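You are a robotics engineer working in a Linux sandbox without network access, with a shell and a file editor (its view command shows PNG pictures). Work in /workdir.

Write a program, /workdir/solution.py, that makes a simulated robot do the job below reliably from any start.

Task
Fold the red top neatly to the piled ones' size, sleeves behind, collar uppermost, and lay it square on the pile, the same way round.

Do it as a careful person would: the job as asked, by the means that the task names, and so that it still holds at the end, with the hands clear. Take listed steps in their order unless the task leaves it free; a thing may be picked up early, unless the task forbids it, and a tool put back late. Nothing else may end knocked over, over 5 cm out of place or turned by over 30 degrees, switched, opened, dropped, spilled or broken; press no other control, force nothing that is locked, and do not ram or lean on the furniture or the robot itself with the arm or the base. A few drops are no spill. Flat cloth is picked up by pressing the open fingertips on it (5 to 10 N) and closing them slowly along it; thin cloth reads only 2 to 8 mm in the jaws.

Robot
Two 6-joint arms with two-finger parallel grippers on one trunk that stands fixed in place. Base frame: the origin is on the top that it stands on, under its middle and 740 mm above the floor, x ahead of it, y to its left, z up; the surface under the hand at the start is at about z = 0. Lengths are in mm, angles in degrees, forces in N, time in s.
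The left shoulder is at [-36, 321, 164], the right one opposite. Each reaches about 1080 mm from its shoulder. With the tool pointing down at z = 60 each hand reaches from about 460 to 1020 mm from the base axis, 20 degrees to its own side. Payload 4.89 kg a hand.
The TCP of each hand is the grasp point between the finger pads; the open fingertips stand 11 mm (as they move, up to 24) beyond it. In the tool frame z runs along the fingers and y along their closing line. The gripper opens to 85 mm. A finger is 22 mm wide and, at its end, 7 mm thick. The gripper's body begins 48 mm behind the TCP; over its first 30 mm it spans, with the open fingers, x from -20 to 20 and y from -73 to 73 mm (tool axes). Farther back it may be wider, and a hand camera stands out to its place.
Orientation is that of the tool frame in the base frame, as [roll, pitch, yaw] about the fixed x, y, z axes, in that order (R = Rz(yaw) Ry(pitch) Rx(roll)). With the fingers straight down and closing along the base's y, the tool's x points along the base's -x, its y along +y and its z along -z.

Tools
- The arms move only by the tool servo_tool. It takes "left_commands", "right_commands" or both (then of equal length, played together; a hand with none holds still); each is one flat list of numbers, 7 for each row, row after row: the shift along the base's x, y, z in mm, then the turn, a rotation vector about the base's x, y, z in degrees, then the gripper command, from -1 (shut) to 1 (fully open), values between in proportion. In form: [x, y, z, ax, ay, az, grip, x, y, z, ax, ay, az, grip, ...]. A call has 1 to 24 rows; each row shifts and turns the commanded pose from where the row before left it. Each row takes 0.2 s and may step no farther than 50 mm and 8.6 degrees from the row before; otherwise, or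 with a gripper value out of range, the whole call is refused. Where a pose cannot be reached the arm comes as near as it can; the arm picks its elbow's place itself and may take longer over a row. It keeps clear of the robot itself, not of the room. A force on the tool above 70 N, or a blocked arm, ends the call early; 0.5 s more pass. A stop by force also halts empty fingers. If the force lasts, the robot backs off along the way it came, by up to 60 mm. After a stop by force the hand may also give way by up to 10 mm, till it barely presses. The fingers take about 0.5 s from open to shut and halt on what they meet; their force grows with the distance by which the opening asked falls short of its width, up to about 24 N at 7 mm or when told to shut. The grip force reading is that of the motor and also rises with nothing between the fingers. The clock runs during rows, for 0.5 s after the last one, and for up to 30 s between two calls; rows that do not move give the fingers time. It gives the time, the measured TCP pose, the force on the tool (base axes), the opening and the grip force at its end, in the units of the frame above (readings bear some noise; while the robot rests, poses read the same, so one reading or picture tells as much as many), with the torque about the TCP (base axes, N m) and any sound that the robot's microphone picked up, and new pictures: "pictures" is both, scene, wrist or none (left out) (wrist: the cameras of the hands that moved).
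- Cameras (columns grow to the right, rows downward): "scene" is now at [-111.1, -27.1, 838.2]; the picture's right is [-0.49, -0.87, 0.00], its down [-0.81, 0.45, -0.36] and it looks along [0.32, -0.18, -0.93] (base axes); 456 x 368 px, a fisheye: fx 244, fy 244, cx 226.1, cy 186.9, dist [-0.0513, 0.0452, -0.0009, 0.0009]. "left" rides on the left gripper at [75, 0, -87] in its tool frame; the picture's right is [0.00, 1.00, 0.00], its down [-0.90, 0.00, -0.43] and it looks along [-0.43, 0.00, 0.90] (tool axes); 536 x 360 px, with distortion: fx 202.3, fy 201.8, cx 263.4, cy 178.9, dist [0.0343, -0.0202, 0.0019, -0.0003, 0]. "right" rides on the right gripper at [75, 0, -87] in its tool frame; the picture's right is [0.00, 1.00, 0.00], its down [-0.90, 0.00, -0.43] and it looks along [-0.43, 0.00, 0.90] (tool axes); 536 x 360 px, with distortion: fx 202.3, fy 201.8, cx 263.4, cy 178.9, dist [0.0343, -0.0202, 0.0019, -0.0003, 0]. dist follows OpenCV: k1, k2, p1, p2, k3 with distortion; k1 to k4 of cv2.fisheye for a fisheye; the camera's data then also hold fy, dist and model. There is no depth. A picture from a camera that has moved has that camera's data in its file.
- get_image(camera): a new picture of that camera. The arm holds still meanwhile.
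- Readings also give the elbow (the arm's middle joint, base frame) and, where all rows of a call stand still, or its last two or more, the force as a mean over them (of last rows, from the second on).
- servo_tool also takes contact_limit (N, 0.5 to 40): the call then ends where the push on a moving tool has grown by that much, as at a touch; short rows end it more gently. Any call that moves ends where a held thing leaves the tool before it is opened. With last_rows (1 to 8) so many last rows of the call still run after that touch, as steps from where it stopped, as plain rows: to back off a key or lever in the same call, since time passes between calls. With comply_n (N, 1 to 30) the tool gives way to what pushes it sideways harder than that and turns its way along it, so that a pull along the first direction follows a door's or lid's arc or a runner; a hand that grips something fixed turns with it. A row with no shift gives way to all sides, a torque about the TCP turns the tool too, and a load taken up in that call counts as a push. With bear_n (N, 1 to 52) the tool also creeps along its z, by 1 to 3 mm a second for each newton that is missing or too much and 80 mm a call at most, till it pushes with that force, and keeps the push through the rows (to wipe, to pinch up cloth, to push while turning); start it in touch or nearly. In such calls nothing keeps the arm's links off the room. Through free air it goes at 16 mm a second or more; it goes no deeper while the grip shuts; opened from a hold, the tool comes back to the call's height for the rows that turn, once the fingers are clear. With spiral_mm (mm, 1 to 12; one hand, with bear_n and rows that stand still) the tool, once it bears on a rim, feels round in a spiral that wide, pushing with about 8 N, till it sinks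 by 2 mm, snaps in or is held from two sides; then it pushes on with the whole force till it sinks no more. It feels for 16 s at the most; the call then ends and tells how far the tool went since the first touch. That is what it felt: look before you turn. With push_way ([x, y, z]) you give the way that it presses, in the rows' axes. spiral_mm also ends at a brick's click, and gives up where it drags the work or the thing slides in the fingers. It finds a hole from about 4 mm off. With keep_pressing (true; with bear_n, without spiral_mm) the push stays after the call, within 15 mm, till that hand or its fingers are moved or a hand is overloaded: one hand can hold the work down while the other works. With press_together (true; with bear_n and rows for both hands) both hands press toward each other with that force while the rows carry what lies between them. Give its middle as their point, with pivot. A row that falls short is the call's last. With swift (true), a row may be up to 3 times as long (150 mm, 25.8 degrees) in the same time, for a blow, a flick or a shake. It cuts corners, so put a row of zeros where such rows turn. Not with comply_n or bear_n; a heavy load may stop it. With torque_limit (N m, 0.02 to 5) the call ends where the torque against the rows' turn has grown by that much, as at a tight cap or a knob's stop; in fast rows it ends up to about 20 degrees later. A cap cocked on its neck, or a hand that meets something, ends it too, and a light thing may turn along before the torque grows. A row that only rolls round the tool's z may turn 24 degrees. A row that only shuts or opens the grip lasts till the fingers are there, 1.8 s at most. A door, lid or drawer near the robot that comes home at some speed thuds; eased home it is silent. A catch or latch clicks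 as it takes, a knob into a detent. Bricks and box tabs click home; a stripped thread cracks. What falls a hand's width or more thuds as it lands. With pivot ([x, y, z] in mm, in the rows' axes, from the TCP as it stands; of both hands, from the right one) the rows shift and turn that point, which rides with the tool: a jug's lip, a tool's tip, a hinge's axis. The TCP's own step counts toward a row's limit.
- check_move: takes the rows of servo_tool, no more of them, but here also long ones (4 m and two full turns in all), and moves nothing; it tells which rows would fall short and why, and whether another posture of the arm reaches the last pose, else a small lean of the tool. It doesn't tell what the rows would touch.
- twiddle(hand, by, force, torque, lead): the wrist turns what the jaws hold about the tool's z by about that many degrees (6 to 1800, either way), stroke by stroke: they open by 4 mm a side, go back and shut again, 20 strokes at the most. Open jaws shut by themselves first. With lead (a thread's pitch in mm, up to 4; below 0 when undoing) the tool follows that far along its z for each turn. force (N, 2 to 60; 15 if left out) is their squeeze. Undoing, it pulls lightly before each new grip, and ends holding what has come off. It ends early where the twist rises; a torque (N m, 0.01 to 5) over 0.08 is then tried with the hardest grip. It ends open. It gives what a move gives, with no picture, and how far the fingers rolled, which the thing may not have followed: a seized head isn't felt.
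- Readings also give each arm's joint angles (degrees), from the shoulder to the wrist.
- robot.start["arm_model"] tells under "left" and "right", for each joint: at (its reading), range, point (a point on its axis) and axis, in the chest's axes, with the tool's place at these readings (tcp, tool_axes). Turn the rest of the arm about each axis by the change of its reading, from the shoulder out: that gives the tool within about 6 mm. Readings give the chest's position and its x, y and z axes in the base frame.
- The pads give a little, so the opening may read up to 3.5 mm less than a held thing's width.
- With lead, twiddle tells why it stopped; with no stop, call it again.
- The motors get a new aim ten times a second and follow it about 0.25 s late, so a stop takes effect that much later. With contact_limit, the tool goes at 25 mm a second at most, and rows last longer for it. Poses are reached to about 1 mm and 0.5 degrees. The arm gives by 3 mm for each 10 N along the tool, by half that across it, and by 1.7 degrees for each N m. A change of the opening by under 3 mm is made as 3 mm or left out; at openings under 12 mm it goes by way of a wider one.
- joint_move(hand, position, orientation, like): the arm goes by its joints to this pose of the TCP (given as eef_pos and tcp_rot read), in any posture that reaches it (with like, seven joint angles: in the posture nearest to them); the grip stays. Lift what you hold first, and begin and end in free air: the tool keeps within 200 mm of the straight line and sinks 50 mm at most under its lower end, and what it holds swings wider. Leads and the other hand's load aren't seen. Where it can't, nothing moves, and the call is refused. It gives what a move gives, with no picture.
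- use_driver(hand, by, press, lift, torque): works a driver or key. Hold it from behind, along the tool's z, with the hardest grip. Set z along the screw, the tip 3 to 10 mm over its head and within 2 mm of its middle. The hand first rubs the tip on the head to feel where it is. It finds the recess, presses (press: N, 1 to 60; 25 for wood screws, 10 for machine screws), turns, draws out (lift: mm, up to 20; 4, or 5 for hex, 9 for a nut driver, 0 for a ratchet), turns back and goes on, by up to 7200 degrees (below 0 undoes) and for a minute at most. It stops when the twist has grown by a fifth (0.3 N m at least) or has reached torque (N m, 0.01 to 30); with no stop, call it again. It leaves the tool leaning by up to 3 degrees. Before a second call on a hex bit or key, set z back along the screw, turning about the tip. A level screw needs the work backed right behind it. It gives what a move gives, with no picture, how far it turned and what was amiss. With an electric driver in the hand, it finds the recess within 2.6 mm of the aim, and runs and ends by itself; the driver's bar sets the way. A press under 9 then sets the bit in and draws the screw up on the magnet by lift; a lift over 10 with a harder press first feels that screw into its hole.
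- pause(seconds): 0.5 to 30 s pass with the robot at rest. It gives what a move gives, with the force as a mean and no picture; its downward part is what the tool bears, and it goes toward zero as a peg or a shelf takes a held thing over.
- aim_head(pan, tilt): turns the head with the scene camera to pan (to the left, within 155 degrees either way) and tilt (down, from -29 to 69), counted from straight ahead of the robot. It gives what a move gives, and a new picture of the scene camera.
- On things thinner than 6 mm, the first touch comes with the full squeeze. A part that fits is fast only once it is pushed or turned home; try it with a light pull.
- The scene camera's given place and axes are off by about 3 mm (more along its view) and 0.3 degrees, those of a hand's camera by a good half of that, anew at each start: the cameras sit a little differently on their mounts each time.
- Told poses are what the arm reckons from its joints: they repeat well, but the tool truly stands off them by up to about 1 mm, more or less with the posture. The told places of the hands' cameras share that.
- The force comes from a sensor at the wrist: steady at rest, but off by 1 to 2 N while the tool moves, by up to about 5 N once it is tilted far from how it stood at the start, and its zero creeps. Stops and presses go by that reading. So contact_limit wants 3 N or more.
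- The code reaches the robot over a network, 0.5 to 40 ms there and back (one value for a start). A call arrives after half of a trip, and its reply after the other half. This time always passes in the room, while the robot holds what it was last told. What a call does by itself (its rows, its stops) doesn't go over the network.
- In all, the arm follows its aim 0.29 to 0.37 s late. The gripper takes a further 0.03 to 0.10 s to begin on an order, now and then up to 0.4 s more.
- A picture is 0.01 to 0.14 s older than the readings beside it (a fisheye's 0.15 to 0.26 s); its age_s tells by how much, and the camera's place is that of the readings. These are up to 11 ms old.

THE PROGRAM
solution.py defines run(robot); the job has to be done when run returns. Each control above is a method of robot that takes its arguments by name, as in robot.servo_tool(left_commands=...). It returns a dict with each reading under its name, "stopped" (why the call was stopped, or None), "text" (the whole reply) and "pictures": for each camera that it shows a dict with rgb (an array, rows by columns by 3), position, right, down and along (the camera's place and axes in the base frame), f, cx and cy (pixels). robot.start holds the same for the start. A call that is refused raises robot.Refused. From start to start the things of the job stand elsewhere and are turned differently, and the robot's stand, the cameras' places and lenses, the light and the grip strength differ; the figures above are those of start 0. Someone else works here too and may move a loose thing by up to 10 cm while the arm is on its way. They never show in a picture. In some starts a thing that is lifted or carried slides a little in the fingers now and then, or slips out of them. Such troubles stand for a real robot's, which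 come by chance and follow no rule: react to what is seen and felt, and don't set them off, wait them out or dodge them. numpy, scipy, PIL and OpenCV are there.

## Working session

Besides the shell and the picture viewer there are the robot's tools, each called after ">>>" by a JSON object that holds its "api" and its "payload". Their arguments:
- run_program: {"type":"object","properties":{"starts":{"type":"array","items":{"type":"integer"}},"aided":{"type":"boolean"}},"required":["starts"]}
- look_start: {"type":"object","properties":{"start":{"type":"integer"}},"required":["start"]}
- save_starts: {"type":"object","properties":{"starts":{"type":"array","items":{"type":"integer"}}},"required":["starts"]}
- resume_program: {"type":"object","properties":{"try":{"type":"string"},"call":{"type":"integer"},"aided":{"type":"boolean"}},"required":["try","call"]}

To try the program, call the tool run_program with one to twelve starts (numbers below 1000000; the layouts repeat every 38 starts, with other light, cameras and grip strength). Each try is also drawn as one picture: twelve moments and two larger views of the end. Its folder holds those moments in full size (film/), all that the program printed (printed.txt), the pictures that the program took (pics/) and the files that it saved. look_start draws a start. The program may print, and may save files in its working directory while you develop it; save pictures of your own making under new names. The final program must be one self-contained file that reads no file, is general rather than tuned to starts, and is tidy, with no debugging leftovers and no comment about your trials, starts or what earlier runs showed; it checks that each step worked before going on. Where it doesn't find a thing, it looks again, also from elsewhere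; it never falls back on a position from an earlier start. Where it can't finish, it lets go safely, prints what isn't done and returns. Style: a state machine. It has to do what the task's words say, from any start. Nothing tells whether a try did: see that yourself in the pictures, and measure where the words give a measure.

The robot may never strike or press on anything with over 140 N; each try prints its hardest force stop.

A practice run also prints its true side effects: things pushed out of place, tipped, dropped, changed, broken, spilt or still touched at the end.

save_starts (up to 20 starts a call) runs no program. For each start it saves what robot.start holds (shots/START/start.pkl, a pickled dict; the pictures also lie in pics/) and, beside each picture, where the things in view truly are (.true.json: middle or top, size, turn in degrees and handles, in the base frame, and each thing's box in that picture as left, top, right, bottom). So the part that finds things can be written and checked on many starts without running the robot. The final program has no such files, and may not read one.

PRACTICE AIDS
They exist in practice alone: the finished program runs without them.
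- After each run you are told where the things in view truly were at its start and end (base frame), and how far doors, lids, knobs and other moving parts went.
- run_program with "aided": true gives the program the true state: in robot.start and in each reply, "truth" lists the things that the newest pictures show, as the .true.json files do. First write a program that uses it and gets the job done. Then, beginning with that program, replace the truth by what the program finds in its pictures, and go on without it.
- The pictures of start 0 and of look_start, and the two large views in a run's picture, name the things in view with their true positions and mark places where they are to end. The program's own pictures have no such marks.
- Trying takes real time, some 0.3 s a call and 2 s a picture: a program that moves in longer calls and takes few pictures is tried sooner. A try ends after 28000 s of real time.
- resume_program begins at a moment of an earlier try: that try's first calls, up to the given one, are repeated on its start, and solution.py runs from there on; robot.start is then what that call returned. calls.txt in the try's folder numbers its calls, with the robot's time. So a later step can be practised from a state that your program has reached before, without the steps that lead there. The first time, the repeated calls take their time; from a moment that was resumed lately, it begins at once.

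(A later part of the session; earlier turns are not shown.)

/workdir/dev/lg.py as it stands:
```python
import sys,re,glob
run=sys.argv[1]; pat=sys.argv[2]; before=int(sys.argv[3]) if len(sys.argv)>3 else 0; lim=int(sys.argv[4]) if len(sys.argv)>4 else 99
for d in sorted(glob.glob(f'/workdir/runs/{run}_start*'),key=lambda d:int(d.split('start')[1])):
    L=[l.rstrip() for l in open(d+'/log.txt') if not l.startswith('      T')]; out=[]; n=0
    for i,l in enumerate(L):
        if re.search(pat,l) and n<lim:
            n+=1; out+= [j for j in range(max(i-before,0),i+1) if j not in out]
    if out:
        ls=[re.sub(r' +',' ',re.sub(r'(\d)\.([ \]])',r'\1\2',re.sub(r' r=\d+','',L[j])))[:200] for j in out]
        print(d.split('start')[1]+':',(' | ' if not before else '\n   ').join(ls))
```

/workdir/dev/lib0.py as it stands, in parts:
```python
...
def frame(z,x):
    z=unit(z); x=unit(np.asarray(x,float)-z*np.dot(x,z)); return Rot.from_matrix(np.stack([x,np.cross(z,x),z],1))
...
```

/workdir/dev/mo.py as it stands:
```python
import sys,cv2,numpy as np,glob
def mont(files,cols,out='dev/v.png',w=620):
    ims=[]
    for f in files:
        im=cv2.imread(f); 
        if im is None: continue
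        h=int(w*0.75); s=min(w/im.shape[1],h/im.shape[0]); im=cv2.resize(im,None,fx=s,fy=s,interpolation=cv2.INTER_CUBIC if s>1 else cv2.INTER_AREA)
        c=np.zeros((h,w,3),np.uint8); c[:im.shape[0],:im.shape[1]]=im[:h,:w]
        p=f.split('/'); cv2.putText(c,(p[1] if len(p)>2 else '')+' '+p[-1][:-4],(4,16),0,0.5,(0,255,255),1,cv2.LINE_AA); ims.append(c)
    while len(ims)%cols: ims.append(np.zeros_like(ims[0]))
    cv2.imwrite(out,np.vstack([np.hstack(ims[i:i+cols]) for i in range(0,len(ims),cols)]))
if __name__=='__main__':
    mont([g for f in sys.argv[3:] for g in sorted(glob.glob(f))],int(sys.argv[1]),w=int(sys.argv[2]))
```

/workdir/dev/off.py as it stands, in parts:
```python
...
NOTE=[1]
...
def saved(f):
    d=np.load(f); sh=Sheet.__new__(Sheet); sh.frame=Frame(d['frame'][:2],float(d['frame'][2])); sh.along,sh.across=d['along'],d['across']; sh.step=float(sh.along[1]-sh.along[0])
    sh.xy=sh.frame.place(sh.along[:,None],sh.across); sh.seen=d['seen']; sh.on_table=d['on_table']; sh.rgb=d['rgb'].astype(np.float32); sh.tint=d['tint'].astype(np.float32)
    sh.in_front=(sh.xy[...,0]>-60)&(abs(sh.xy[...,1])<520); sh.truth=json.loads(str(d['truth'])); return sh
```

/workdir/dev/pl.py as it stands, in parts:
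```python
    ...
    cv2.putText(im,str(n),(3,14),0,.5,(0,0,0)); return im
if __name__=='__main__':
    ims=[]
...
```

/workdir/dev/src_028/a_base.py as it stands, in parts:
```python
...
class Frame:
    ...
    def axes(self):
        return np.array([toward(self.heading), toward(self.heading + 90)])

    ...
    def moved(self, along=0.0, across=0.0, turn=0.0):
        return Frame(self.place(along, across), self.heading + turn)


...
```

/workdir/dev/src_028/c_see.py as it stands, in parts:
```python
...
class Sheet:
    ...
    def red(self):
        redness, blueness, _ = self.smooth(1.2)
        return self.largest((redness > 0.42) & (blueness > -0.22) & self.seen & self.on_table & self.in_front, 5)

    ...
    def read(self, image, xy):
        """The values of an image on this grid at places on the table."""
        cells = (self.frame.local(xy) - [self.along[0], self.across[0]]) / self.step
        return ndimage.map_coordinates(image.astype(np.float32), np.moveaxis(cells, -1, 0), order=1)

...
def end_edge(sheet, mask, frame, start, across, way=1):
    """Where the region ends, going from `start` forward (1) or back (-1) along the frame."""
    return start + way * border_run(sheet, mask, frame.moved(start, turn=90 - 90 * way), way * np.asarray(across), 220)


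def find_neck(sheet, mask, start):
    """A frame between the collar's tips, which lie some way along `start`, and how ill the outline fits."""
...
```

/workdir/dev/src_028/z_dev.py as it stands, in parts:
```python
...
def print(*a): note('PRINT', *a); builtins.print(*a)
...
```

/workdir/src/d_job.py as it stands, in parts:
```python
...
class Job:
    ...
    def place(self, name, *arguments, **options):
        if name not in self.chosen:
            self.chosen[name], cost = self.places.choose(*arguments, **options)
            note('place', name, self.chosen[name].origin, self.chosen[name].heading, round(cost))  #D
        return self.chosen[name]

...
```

View /workdir/dev/v.png

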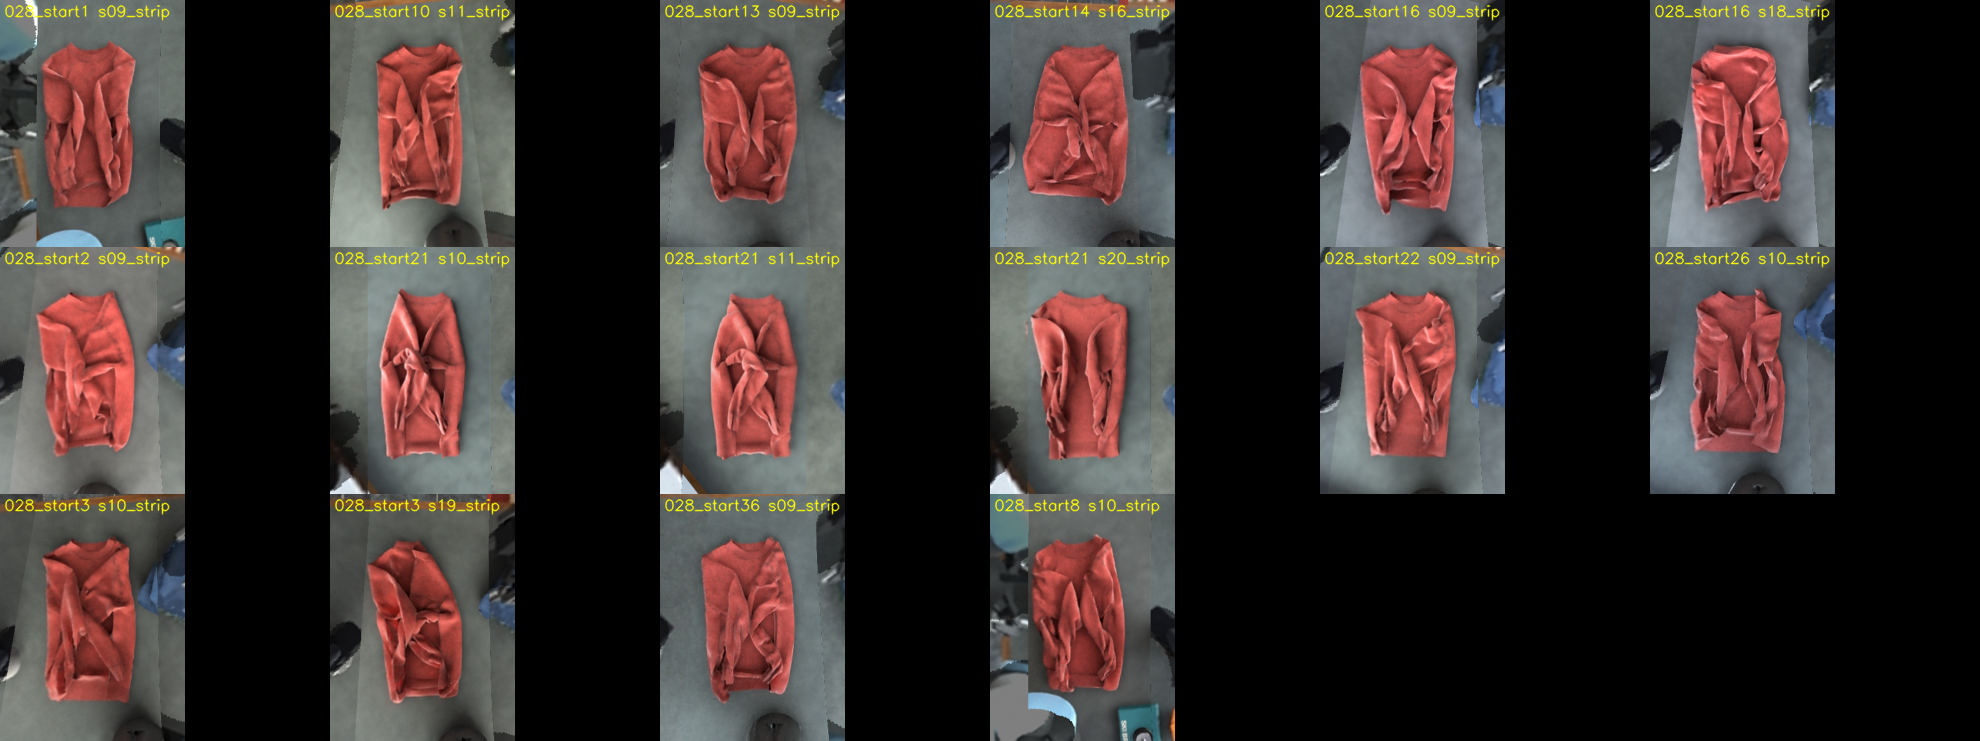

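```bash
cd /workdir; python3 dev/lg.py 028 '^sides' | tr '|' '\n' | sed 's/sides//' | cut -c1-200; python3 dev/lg.py 028 '^cuff|^neck' | sed 's/misfit/m/g'| cut -c1-420; python3 dev/lg.py 028 'drawn|package|FINAL'| cut -c1-300
```

```text
1:  [ 99 107 113 114 117 120 122 120 116 114 120 123 125 126 126 128 126] [ 92 95 100 101 103 104 104 103 99 95 91 91 92 97 103 106 109]
2:  [ 92 101 107 113 119 119 117 116 113 116 126 129 131 134 137 138 128] [ 94 98 102 104 106 106 107 107 109 107 106 104 100 94 88 80 73]
3:  [117 119 119 116 114 113 113 113 114 116 116 117 117 116 116 120 125] [ 98 101 103 106 107 110 112 112 111 110 107 104 101 98 94 95 94] 
  [ 87 90 93 96 98 100 105 111 116 116 117 126 131 134 137 138 116] [ 93 98 100 101 101 103 103 101 101 96 89 83 76 65 54 42 31]
8:  [ 87 89 93 102 101 99 105 116 125 126 128 129 131 128 128 126 122] [ 94 98 102 106 107 109 110 109 109 107 104 101 98 95 88 85 82]
10:  [104 104 107 109 110 110 111 111 113 113 114 113 113 113 114 116 117] [ 97 98 100 101 103 103 103 101 101 100 97 94 94 92 90 95 101]
13:  [ 98 105 107 118 123 125 125 123 122 125 128 129 132 134 135 134 134] [ 86 88 89 94 98 104 109 113 115 113 113 112 110 109 106 101 97]
14:  [136 141 146 150 152 147 141 134 131 125 125 122 118 113 107 101 95] [103 107 110 112 113 115 117 118 118 116 115 112 109 106 104 101 95]
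16:  [ 95 96 101 105 108 113 114 119 122 123 126 128 129 131 131 132 131] [ 98 100 103 104 106 107 107 107 107 107 106 104 104 107 109 113 113] 
  [ 95 99 104 107 110 110 113 114 114 119 123 126 128 125 128 129 126] [ 98 97 98 106 113 118 119 118 113 109 100 97 95 91 85 85 85]
21:  [ 92 95 96 99 104 102 103 104 96 105 104 101 98 92 87 81 74] [ 95 94 95 98 103 106 107 109 110 110 109 104 100 97 92 89 83] 
  [ 93 95 98 101 104 105 105 105 104 102 101 99 95 90 83 75 63] [100 98 101 103 106 109 110 112 115 116 112 107 102 98 94 89 83] 
  [ 83 84 92 93 99 102 104 104 101 102 105 112 117 123 125 128 117] [ 94 94 94 98 103 106 109 112 113 113 113 115 116 116 116 118 116]
22:  [104 107 113 117 117 119 120 122 123 125 126 125 125 126 128 138 143] [ 89 91 92 95 97 97 100 101 106 110 112 111 110 109 107 105 101]
26:  [117 125 128 129 129 118 117 122 123 122 122 120 118 116 111 113 116] [100 103 104 106 109 109 110 107 103 102 94 88 94 98 100 100 97]
36:  [105 108 111 113 114 116 117 117 119 120 122 122 123 126 128 129 129] [ 90 95 98 101 104 106 109 109 109 107 106 104 103 101 95 91 85]
1: neck [388 -27] -4.2 m 1.8 hem 21.0 width 296.0 | cuff -1 [481 -87] [506 -82] -167.2 | cuff 1 [480 143] [506 136] -172.3
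2: neck [399 -7] 2.0 m 2.2 hem 18.0 width 300.0 | cuff -1 [ 487 -159] [ 510 -164] 179.4 | cuff 1 [481 111] [508 118] 171.8 | neck [400 1] -0.0 m 4.6 hem 18.0 width 312.0 | cuff -1 [ 492 -129] [ 518 -130] -174.8 | cuff 1 [472 127] [498 130] 166.9
3: neck [396 -24] -2.9 m 3.4 hem 0.0 width 286.0 | cuff -1 [ 489 -107] [ 512 -100] -166.9 | cuff 1 [471 132] [494 118] 170.1 | neck [406 13] 1.4 m 8.0 hem 17.0 width 304.0 | cuff -1 [ 471 -122] [ 490 -102] -154.7 | cuff 1 [476 169] [496 190] -174.3
8: neck [380 -19] -0.4 m 4.6 hem 35.0 width 304.0 | cuff -1 [ 497 -173] [ 524 -174] 163.6 | cuff 1 [496 102] [522 108] 173.4 | neck [392 -3] -1.0 m 8.4 hem 1.0 width 308.0
10: neck [390 -32] -2.7 m 3.4 hem 22.0 width 278.0 | cuff -1 [489 -97] [514 -98] -160.9 | cuff 1 [485 155] [508 142] -174.1
13: neck [393 9] 1.3 m 3.9 hem 22.0 width 312.0 | cuff -1 [ 494 -181] [ 518 -172] 166.2 | cuff 1 [490 103] [516 108] 164.7 | neck [394 -37] -5.3 m 2.6 hem 21.0 width 296.0 | cuff -1 [ 490 -115] [ 514 -102] -178.8 | cuff 1 [495 162] [522 162] -162.4
14: neck [389 -2] -7.3 m 8.7 hem 17.0 width 314.0 | neck [395 32] 4.2 m 6.1 hem 24.0 width 314.0 | cuff -1 [ 480 -184] [ 504 -198] 165.1 | cuff 1 [493 128] [518 128] 165.2
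16: neck [392 -21] -3.2 m 3.9 hem 5.0 width 316.0 | cuff -1 [ 491 -174] [ 518 -166] 167.6 | cuff 1 [489 149] [514 146] -167.5 | neck [389 -3] -5.1 m 7.8 hem 26.0 width 288.0 | cuff -1 [ 506 -153] [ 532 -144] 166.1 | cuff 1 [489 95] [514 100] 167.0
21: neck [408 1] -3.6 m 2.3 hem 4.0 width 316.0 | cuff -1 [ 486 -141] [ 512 -136] -158.4 | cuff 1 [493 126] [520 132] 169.1 | neck [417 13] -0.5 m 3.4 hem -5.0 width 320.0 | cuff -1 [ 471 -172] [ 494 -168] -171.8 | cuff 1 [484 178] [512 170] -173.0
22: neck [391 -15] -3.4 m 3.1 hem -5.0 width 304.0 | cuff -1 [ 487 -142] [ 512 -144] -164.0 | cuff 1 [482 114] [508 120] 166.9 | neck [406 7] -4.4 m 7.8 hem 16.0 width 304.0 | cuff -1 [ 484 -143] [ 508 -134] -165.9 | cuff 1 [474 95] [500 98] 162.5
26: neck [396 -22] -0.0 m 2.2 hem 5.0 width 278.0 | cuff -1 [ 503 -115] [ 528 -126] -173.3 | cuff 1 [492 150] [518 144] -168.3 | neck [394 -13] 1.1 m 6.7 hem 26.0 width 276.0 | cuff -1 [ 496 -125] [ 522 -132] -171.2 | cuff 1 [486 164] [512 162] -164.6
36: neck [388 -19] -2.8 m 2.9 hem 33.0 width 308.0 | cuff -1 [ 493 -144] [ 518 -138] 167.6 | cuff 1 [491 133] [516 138] 171.6
1: drawn 470.0 span 386.0 hem 115.0 expected 99.0 | package [-12 5] -4.4 196.3 226.3 | FINAL [18 1] 1.2 204.0 234.2 over 3.5 29.3 pile 191.9 183.4
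3: drawn 470.0 span 318.5 hem 200.0 expected 166.5
8: drawn 470.0 span 354.0 hem 161.0 expected 131.0 | package [-20 6] -0.1 180.4 232.1
10: drawn 470.0 span 366.0 hem 135.0 expected 119.0 | package [-17 12] -3.0 192.4 225.2
36: drawn 470.0 span 356.0 hem 159.0 expected 129.0 | package [-23 5] -2.0 184.9 225.0 | FINAL [ 9 -2] 1.5 191.8 224.2 over 27.1 35.9 pile 192.1 195.3
```

```bash
cd /workdir; python3 dev/mo.py 4 480 'runs/028_start*/s*package.png' 'runs/028_start*/s*final.png' 'runs/028_start3/s*neck.png'
```

```text
(no output)
```

View /workdir/dev/v.png

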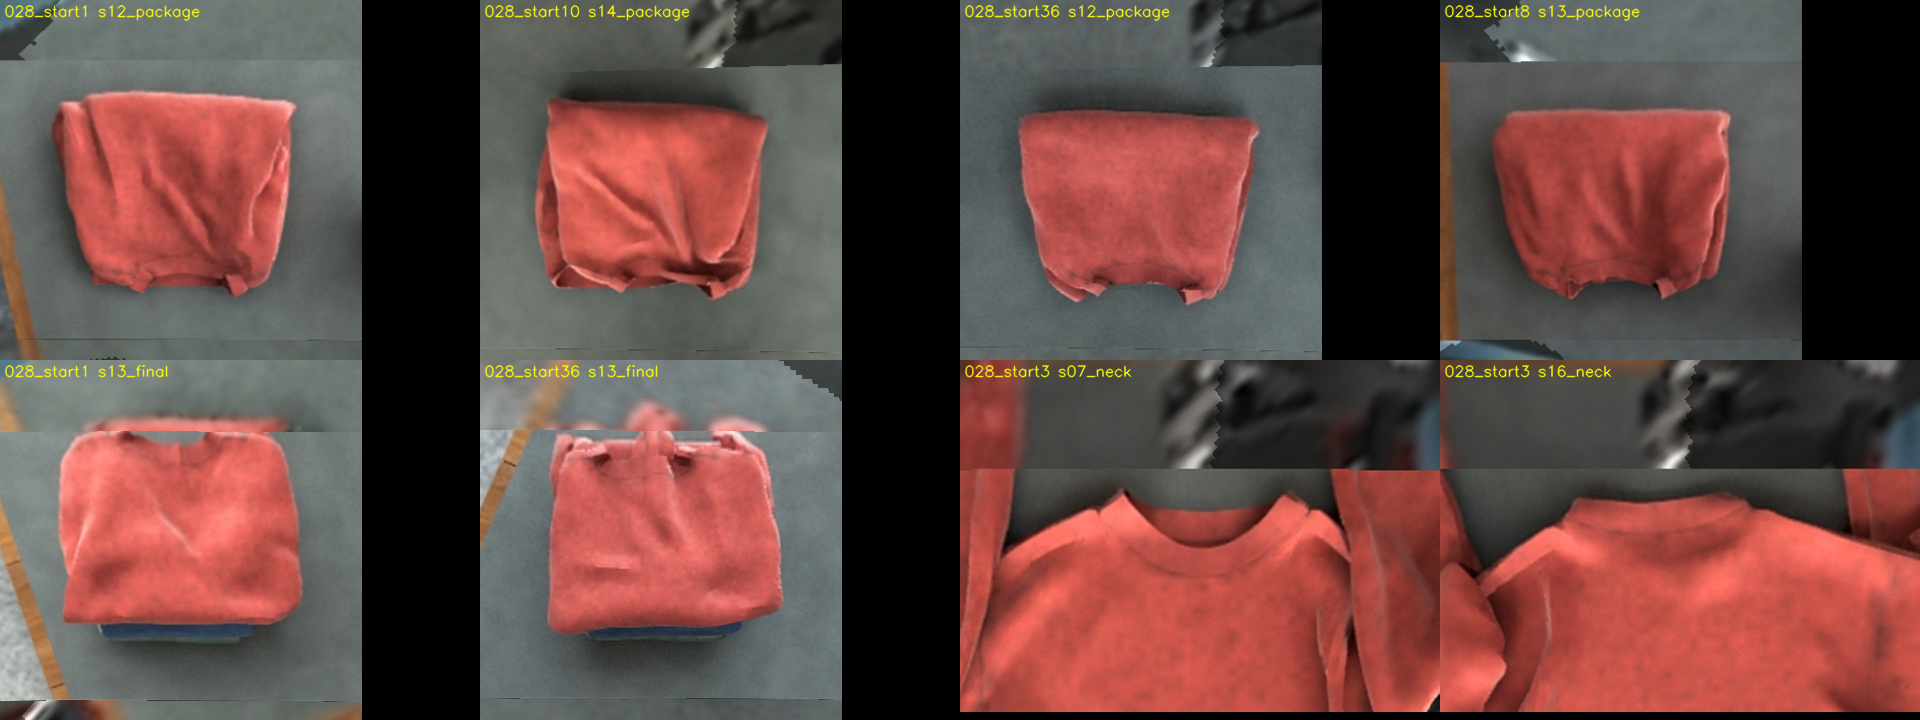

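```bash
cd /workdir; cat > dev/sv.py <<'EOF'
"""montage of saved sheets cropped in their own frame: sv.py COLS SCALE a0 a1 c globs"""
import sys; sys.path.insert(0,'/workdir/dev')
from off import *
def crop(f,a0,a1,c,k,lines=(-100,100)):
    sh=saved(f); al=np.arange(a1,a0,-1/k); ac=np.arange(c,-c,-1/k)
    v=((al[:,None]-sh.along[0])/sh.step+0*ac).astype(np.float32); u=((ac-sh.across[0])/sh.step+0*al[:,None]).astype(np.float32)
    im=np.clip(cv2.remap(sh.rgb,u,v,cv2.INTER_CUBIC),0,255).astype(np.uint8)[:,:,::-1].copy()
    for x in lines: im[::4,int((c-x)*k)]=(0,255,255)
    p=f.split('/'); cv2.putText(im,p[-2].replace('_start','/')+' '+p[-1][:-4],(3,12),0,.42,(0,255,255),1,cv2.LINE_AA); return im
def grid(ims,cols):
    while len(ims)%cols: ims.append(ims[0]*0)
    cv2.imwrite('/workdir/dev/v.png',np.vstack([np.hstack(ims[i:i+cols]) for i in range(0,len(ims),cols)]))
if __name__=='__main__':
    cols=int(sys.argv[1]); k,a0,a1,c=map(float,sys.argv[2:6])
    grid([crop(f,a0,a1,c,k) for g in sys.argv[6:] for f in sorted(glob.glob(g))],cols)
EOF
A=""; for n in 1 2 13 16 22 36; do A="$A runs/028_start$n/s0[78]_flat.npz runs/028_start$n/s09_strip.npz"; done; python3 dev/sv.py 6 0.75 -30 550 220 $A
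```

```text
(no output)
```

View /workdir/dev/v.png

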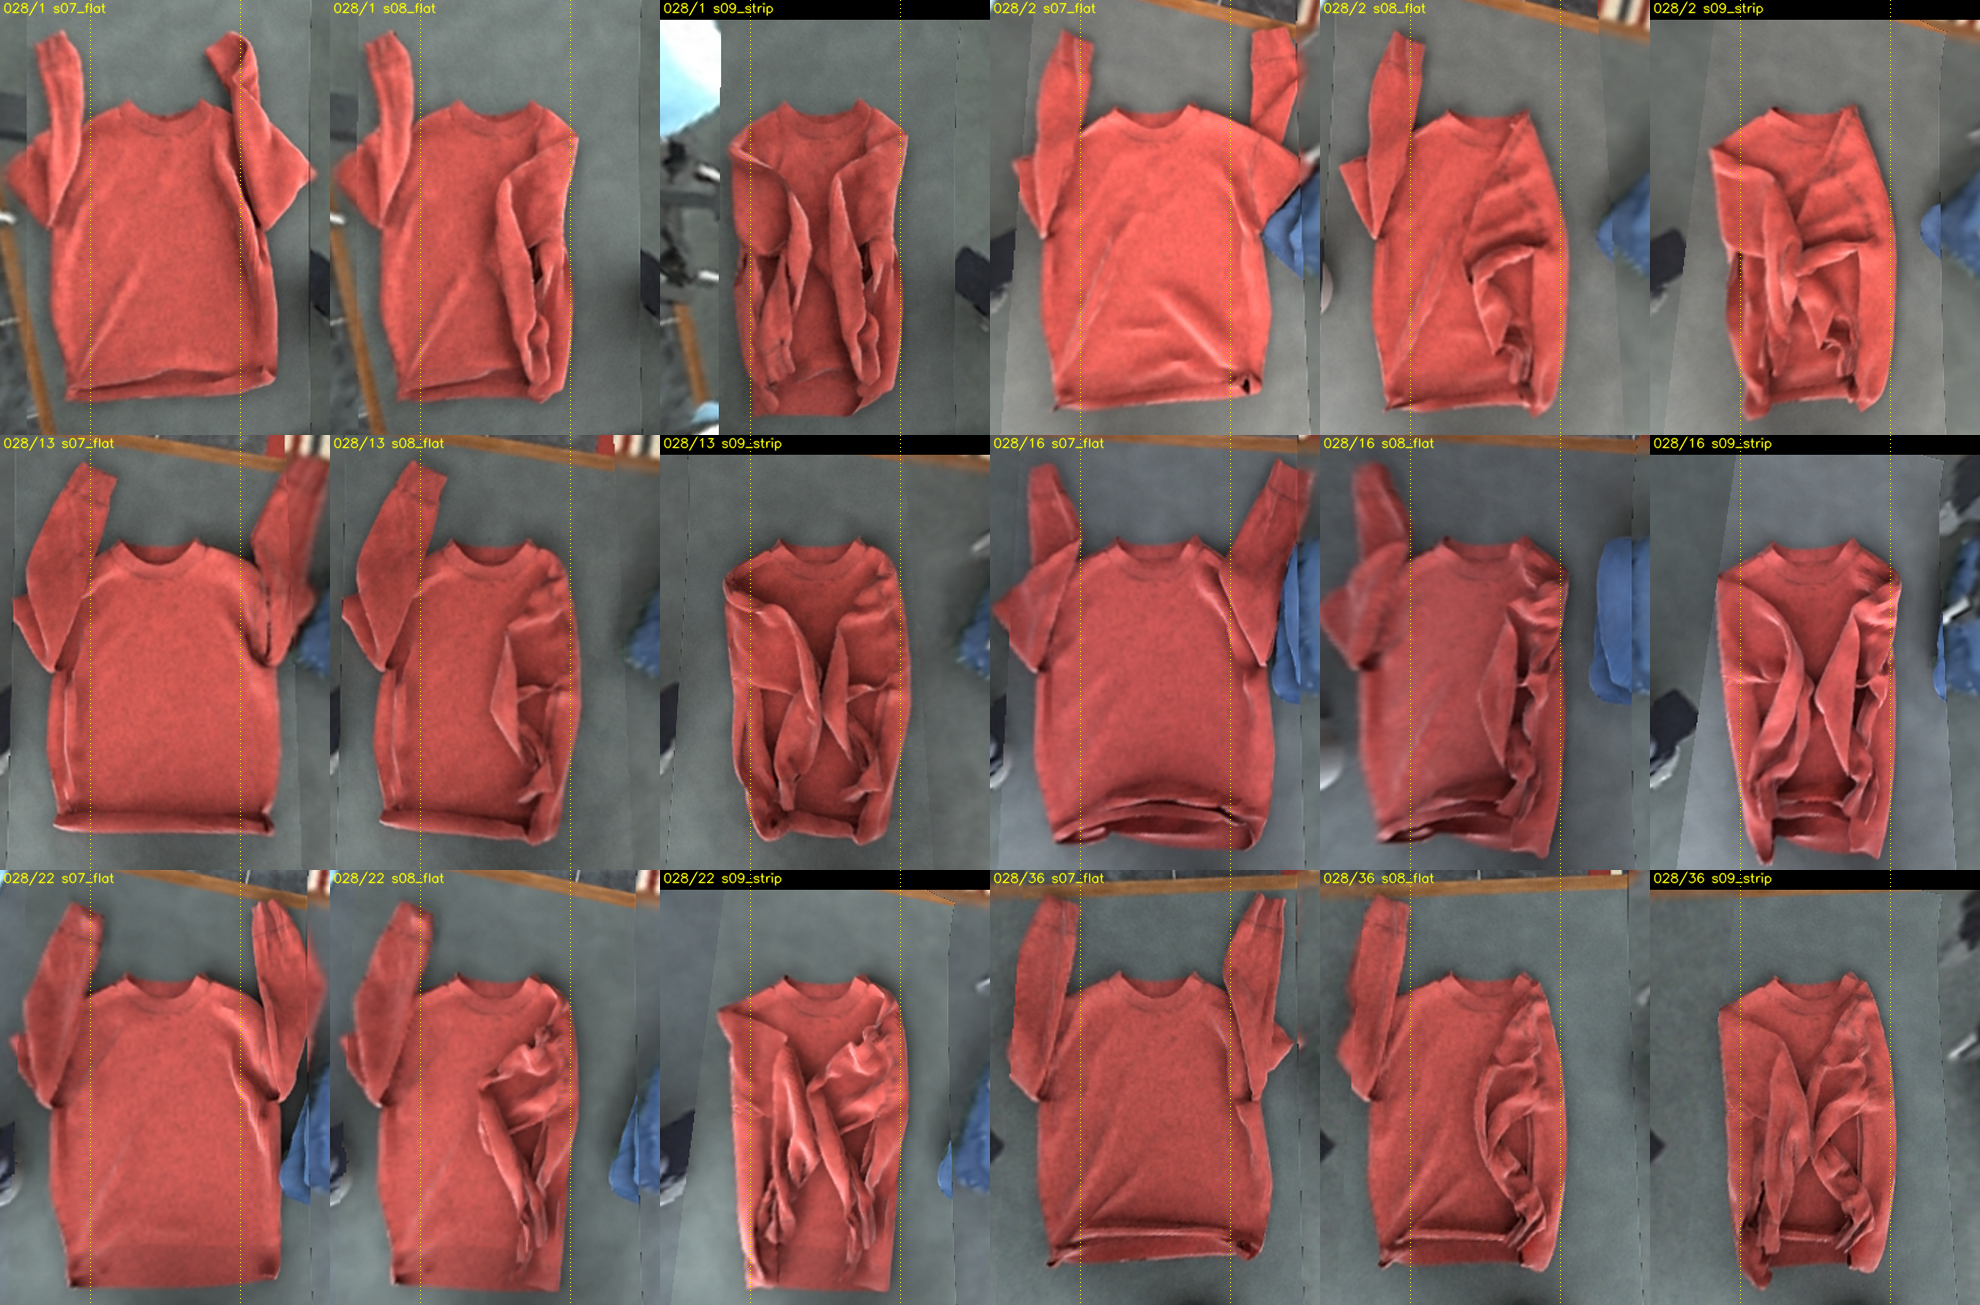

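```bash
cd /workdir; python3 dev/lg.py 028 '   seam|front' | sed 's/ seam//g' | tr '|' '\n' | grep -B1 front | grep -v '^--' | paste - - | cut -c1-80; python3 dev/sv.py 7 1.3 -100 25 105 'runs/028_start*/s*_neck.npz'
```

```text
  28.9 -29.0 3 72 	 front 28.9 TRUE 1.0 
  32.4 -38.0 0 72 	 front 32.4 TRUE 1.0 
  -0.5 -48.0 6 72 	 front -0.5 TRUE -1.0
  32.3 -41.0 -3 72 	 front 32.3 TRUE 1.0 
  30.6 -37.0 0 50 	 front 30.6 TRUE -1.0
  31.1 -39.0 9 72 	 front 31.1 TRUE 1.0 
  27.7 -43.0 0 72 	 front 27.7 TRUE 1.0 
  30.6 -44.0 3 72 	 front 30.6 TRUE 1.0 
  28.2 -37.0 0 72 	 front 28.2 TRUE 1.0
  18.0 -31.0 -12 50 	 front 18.0 TRUE -1.0
  30.6 -47.0 0 72 	 front 30.6 TRUE 1.0 
  0.1 -31.0 -12 50 	 front 0.1 TRUE -1.0
  4.3 -58.0 6 42 	 front 4.3 TRUE -1.0 
  3.1 -66.0 12 50 	 front 3.1 TRUE -1.0
  33.1 -42.0 0 72 	 front 33.1 TRUE 1.0 
  7.1 -42.0 6 42 	 front 7.1 TRUE -1.0
  33.9 -35.0 0 72 	 front 33.9 TRUE 1.0 
  31.4 -36.0 0 72 	 front 31.4 TRUE 1.0
  31.6 -40.0 -3 72 	 front 31.6 TRUE 1.0 
```

View /workdir/dev/v.png

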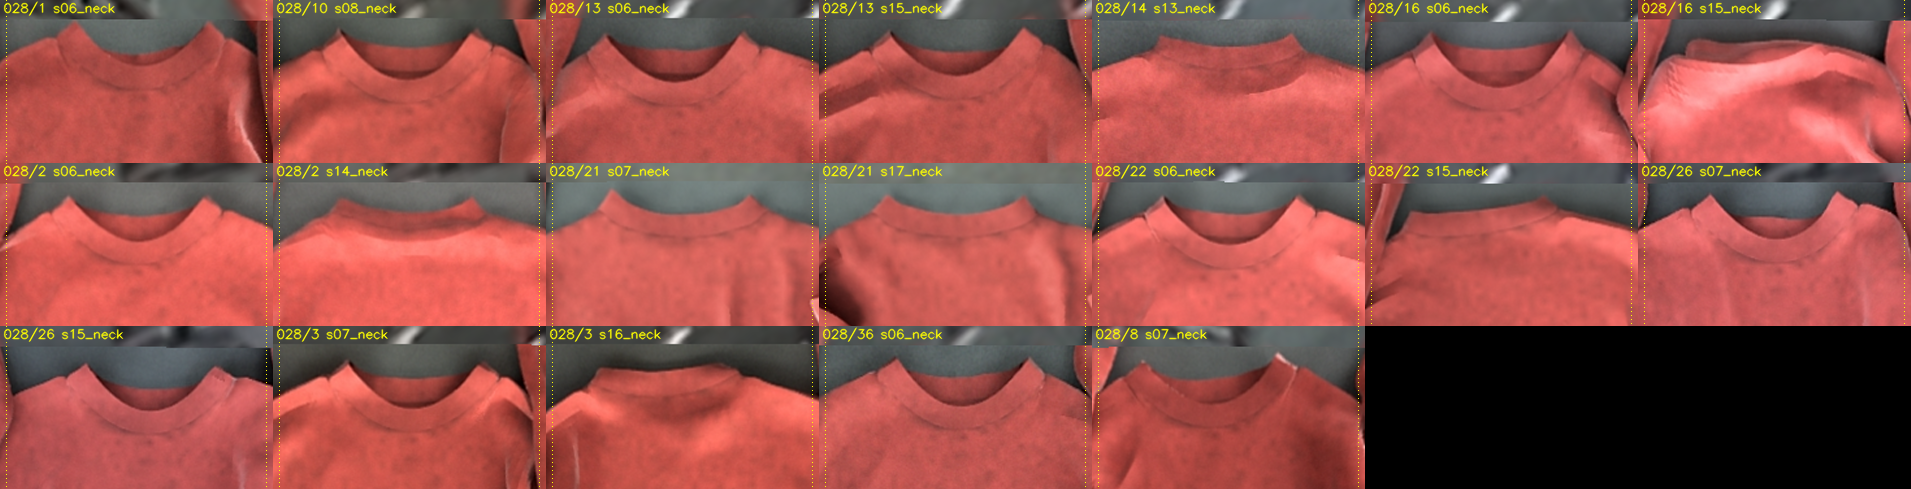

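```bash
cd /workdir; python3 dev/sv.py 5 0.8 -30 560 230 runs/028_start2/s13_flat.npz runs/028_start3/s15_flat.npz 'runs/028_start8/s1[5-9]_flat.npz' runs/028_start14/s0[5-7]_flat.npz runs/028_start14/s12_flat.npz runs/028_start16/s14_flat.npz runs/028_start22/s14_flat.npz runs/028_start21/s06_flat.npz runs/028_start21/s16_flat.npz runs/028_start26/s14_flat.npz; python3 dev/lg.py 028 'place lane|side -?1$' | cut -c1-130
```

```text
1: place lane 1 [140 240] -52.5 3 | side 1
2: place lane 1 [ 140 -260] 60.0 10 | place lane -1 [400 160] -120.0 15 | side 1
3: place lane 1 [ 100 -240] 45.0 14 | place lane -1 [ 160 -280] 82.5 21 | side 1
8: place lane 1 [100 260] -45.0 5 | side 1
10: place lane 1 [ 120 -280] 45.0 10 | place lane -1 [ 400 -220] 120.0 15 | side 1
13: place lane 1 [ 140 -240] 52.5 8 | place lane -1 [300 220] -105.0 11 | side 1
14: place lane 1 [ 100 -240] 45.0 8 | place lane -1 [ 400 -200] 120.0 19 | side 1
16: place lane 1 [ 120 -240] 52.5 10 | place lane -1 [400 160] -120.0 15 | side 1
21: place lane 1 [560 320] -97.5 3 | place lane -1 [620 120] -127.5 1 | side -1
22: place lane 1 [ 140 -240] 60.0 9 | place lane -1 [400 180] -120.0 14 | side 1
26: place lane 1 [ 120 -280] 60.0 12 | place lane -1 [ 240 -280] 90.0 14 | side 1
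36: place lane 1 [ 120 -280] 45.0 10 | place lane -1 [ 400 -220] 120.0 15 | side 1
```

View /workdir/dev/v.png

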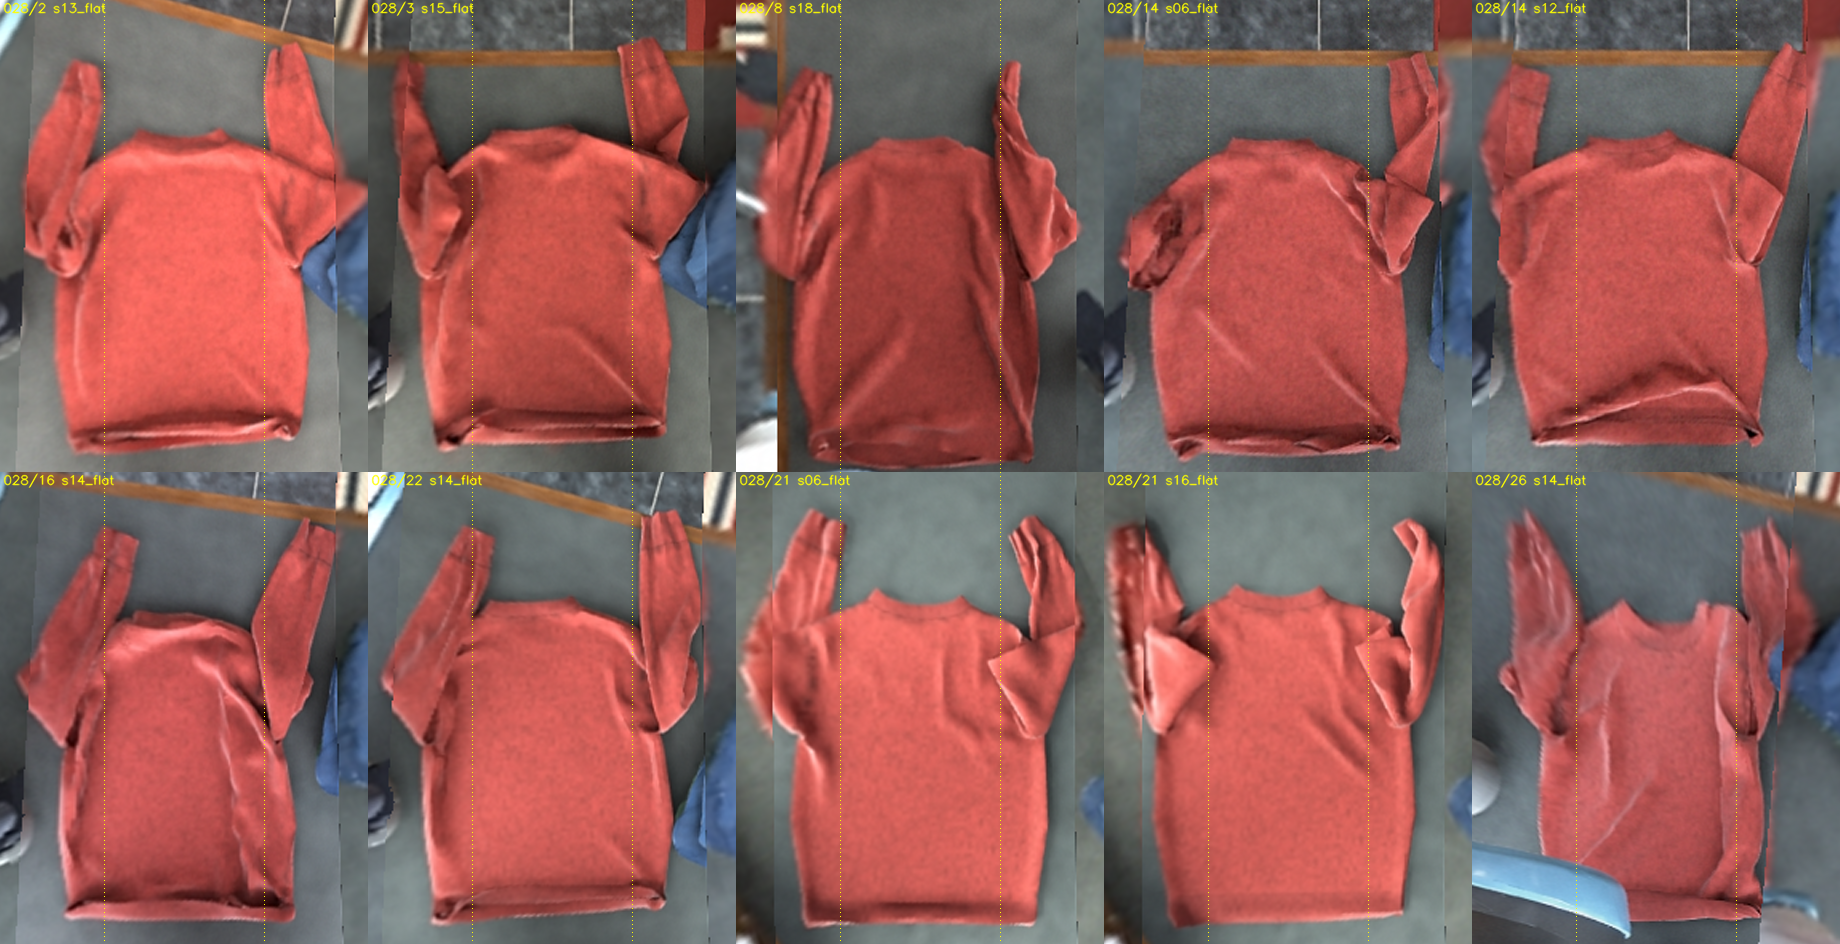

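```bash
cd /workdir; cat > dev/t8.py <<'EOF'
import sys; sys.path.insert(0,'/workdir/dev')
from off import *
NOTE[0]=0
def dark(sheet, frame, alongs, acrosses, radii, half, off, blur, clip=0.04, red=np.mean):
    light = cv2.GaussianBlur(np.log(np.maximum(sheet.rgb, 0).sum(-1) + 10), (0, 0), blur / sheet.step)
    along, across, radius = (g.reshape(-1, 1) for g in np.meshgrid(alongs, acrosses, radii))
    angle = np.linspace(-half, half, 25) / radius
    on, i, o = (sheet.read(light, frame.place(along + radius - (radius + f) * np.cos(angle), across + (radius + f) * np.sin(angle))) for f in (0, -off, off))
    d = red(np.clip(np.minimum(i, o) - on, -clip, clip),axis=1); return d.max()
import re
rows=[]
for f in sorted(glob.glob('runs/*/s*_neck.npz')):
    sh=saved(f)
    if not sh.truth: continue
    c=np.array(sh.truth['own_corners']); d=sh.frame.axes[0]; e=(c[3]-c[2])[:2]; t=np.sign(d[0]*e[1]-d[1]*e[0])
    m=sh.red(); neck,mis=find_neck(sh,m,sh.frame.moved(-90))
    b=np.median(end_edge(sh,m,neck,-70,np.arange(-12,13,3.0))); fr=neck.moved(b)
    A=np.arange(-60,-25,1.0); C=np.arange(-12,13,3)
    q=lambda x,axis:np.percentile(x,25,axis=axis)
    rows.append([t,b,mis,*[1000*dark(sh,fr,A,C,*a) for a in (((42,50,60,72),36,5,1.3),((66,76,88),44,5,1.3),((66,76,88),44,3,1.0),((66,76,88),48,3.5,1.0,.04,q),((66,76,88),48,4,1.2,.02))],f[5:-9]])
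for r in sorted(rows): print(*['%5.0f'%x for x in r[:-1]],r[-1])
EOF
python3 dev/t8.py
```

```text
   -1   -20     6     1    -2    -8   -17    -2 028_start16/s15
   -1   -14     2     4    -3    -3   -10    -3 028_start21/s07
   -1   -13     3    -2    -3    -5   -11    -5 028_start21/s17
   -1   -12     3     1    -2    -5   -10    -3 015_start21/s07
   -1   -10     5    -0    -2    -2    -7    -1 028_start2/s14
   -1    -9     6    18    13     1   -16     2 028_start14/s13
   -1    -6     7    31    27    13     0    10 028_start3/s16
   -1    -6     7     7    -2    -5   -10    -3 028_start22/s15
    1   -19     3    32    28    24    19    16 028_start1/s06
    1   -16     3    31    30    29    27    16 028_start26/s15
    1   -16     3    34    31    21    19    16 028_start26/s07
    1   -16     5    29    28    22    20    13 015_start2/s06
    1   -14     1    28    27    25    20    16 028_start13/s15
    1   -14     1    32    31    25    30    16 028_start2/s06
    1   -14     2    30    26    21    14    14 015_start36/s09
    1   -14     6    28    24    20    15    11 018_start3/s02
    1   -14     6    26    22    16     1    10 016_start3/s03
    1   -14     6    30    26    20     8    11 015_start3/s07
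    1   -13     2    32    31    26    21    16 028_start36/s06
    1   -13     2    33    33    24    21    17 028_start22/s06
    1   -13     2    28    24    22    19    13 028_start10/s08
    1   -13     3    32    32    27    27    18 028_start3/s07
    1   -13     4    31    29    29    26    15 028_start8/s07
    1   -12     3    31    27    20    17    14 028_start13/s06
    1   -12     3    39    30    24    17    15 028_start16/s06
    1   -10     4    40    26     9    -6     9 015_start21/s13
    1   -10     5    31    28    25    18    16 015_start8/s08
    1   -10     6    27    25    19     8    12 017_start3/s02
```

```bash
cd /workdir; cat > dev/t8.py <<'EOF'
import sys; sys.path.insert(0,'/workdir/dev')
from off import *
NOTE[0]=0
def dark(sheet, frame, alongs, acrosses, radii, half, off, blur, clip=0.04):
    light = cv2.GaussianBlur(np.log(np.maximum(sheet.rgb, 0).sum(-1) + 10), (0, 0), blur / sheet.step)
    along, across, radius = (g.reshape(-1, 1) for g in np.meshgrid(alongs, acrosses, radii))
    angle = np.linspace(-half, half, 25) / radius
    R=lambda f:sheet.read(light, frame.place(along + radius - (radius + f) * np.cos(angle), across + (radius + f) * np.sin(angle)))
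    d = np.clip(np.minimum(R(-off), R(off)) - R(0), -clip, clip).mean(1); k=d.argmax()
    return [d.max()]+[(R(-f)[k,6:19]-R(-10)[k,6:19]).mean() for f in (-8,14,17,20,23,26)]
rows=[]
for f in sorted(glob.glob('runs/*/s*_neck.npz')):
    sh=saved(f)
    if not sh.truth: continue
    c=np.array(sh.truth['own_corners']); d=sh.frame.axes[0]; e=(c[3]-c[2])[:2]; t=np.sign(d[0]*e[1]-d[1]*e[0])
    m=sh.red(); neck,mis=find_neck(sh,m,sh.frame.moved(-90))
    b=np.median(end_edge(sh,m,neck,-70,np.arange(-12,13,3.0))); fr=neck.moved(b)
    A=np.arange(-60,-25,1.0); C=np.arange(-12,13,3)
    rows.append([t,b,*(1000*np.array(dark(sh,fr,A,C,(66,76,88),44,4,1.2))),f[5:-9]])
for r in sorted(rows): print(*['%5.0f'%x for x in r[:-1]],r[-1])
EOF
python3 dev/t8.py
```

```text
   -1   -20    -6  -246   138   131    83   -26  -224 028_start16/s15
   -1   -14    -4    27   -72  -129  -160  -122   -92 028_start21/s07
   -1   -13    -5   -34   -17   -31   -36   -49   -72 028_start21/s17
   -1   -12    -4   -14   -16   -39   -56   -71   -91 015_start21/s07
   -1   -10    -1     3     1    24    51    87   137 028_start2/s14
   -1    -9     5   193   -22    15    15    29    41 028_start14/s13
   -1    -6    -3    54    13    30    56    95   113 028_start22/s15
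   -1    -6    20    79    51   128   175   192   192 028_start3/s16
    1   -19    27    21    -6   -40  -243  -246  -171 028_start1/s06
    1   -16    26   -33    12   -31  -364  -414  -316 015_start2/s06
    1   -16    28    19    14     6  -275  -351  -220 028_start26/s07
    1   -16    30    -3    21   -75  -448  -387  -277 028_start26/s15
    1   -14    19    14    -4   -58  -126  -112   -64 016_start3/s03
    1   -14    22    19     4   -60  -134  -116   -63 018_start3/s02
    1   -14    23     5    -2   -66  -160  -139   -86 015_start3/s07
    1   -14    24    61    -3   -33  -165  -138   -96 015_start36/s09
    1   -14    26   -19    10  -100  -520  -512  -390 028_start13/s15
    1   -14    29   -21    17   -67  -350  -320  -210 028_start2/s06
    1   -13    23    31   -15  -105  -509  -514  -264 028_start10/s08
    1   -13    28     3    11   -98  -475  -341  -222 028_start36/s06
    1   -13    29    -9    14   -76  -511  -442  -251 028_start22/s06
    1   -13    29    52    -8   -75  -212  -135   -76 028_start8/s07
    1   -13    30    32     4  -238  -604  -337  -221 028_start3/s07
    1   -12    23   -71    28   -38  -593  -774  -471 028_start13/s06
    1   -12    28    19     6   -36  -331  -372  -309 028_start16/s06
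    1   -10    15    -4     1  -167  -283  -159   -75 015_start21/s13
    1   -10    23    19     6  -110  -156  -126   -71 017_start3/s02
    1   -10    28    27    -1   -91  -272  -229   -80 015_start8/s08
```

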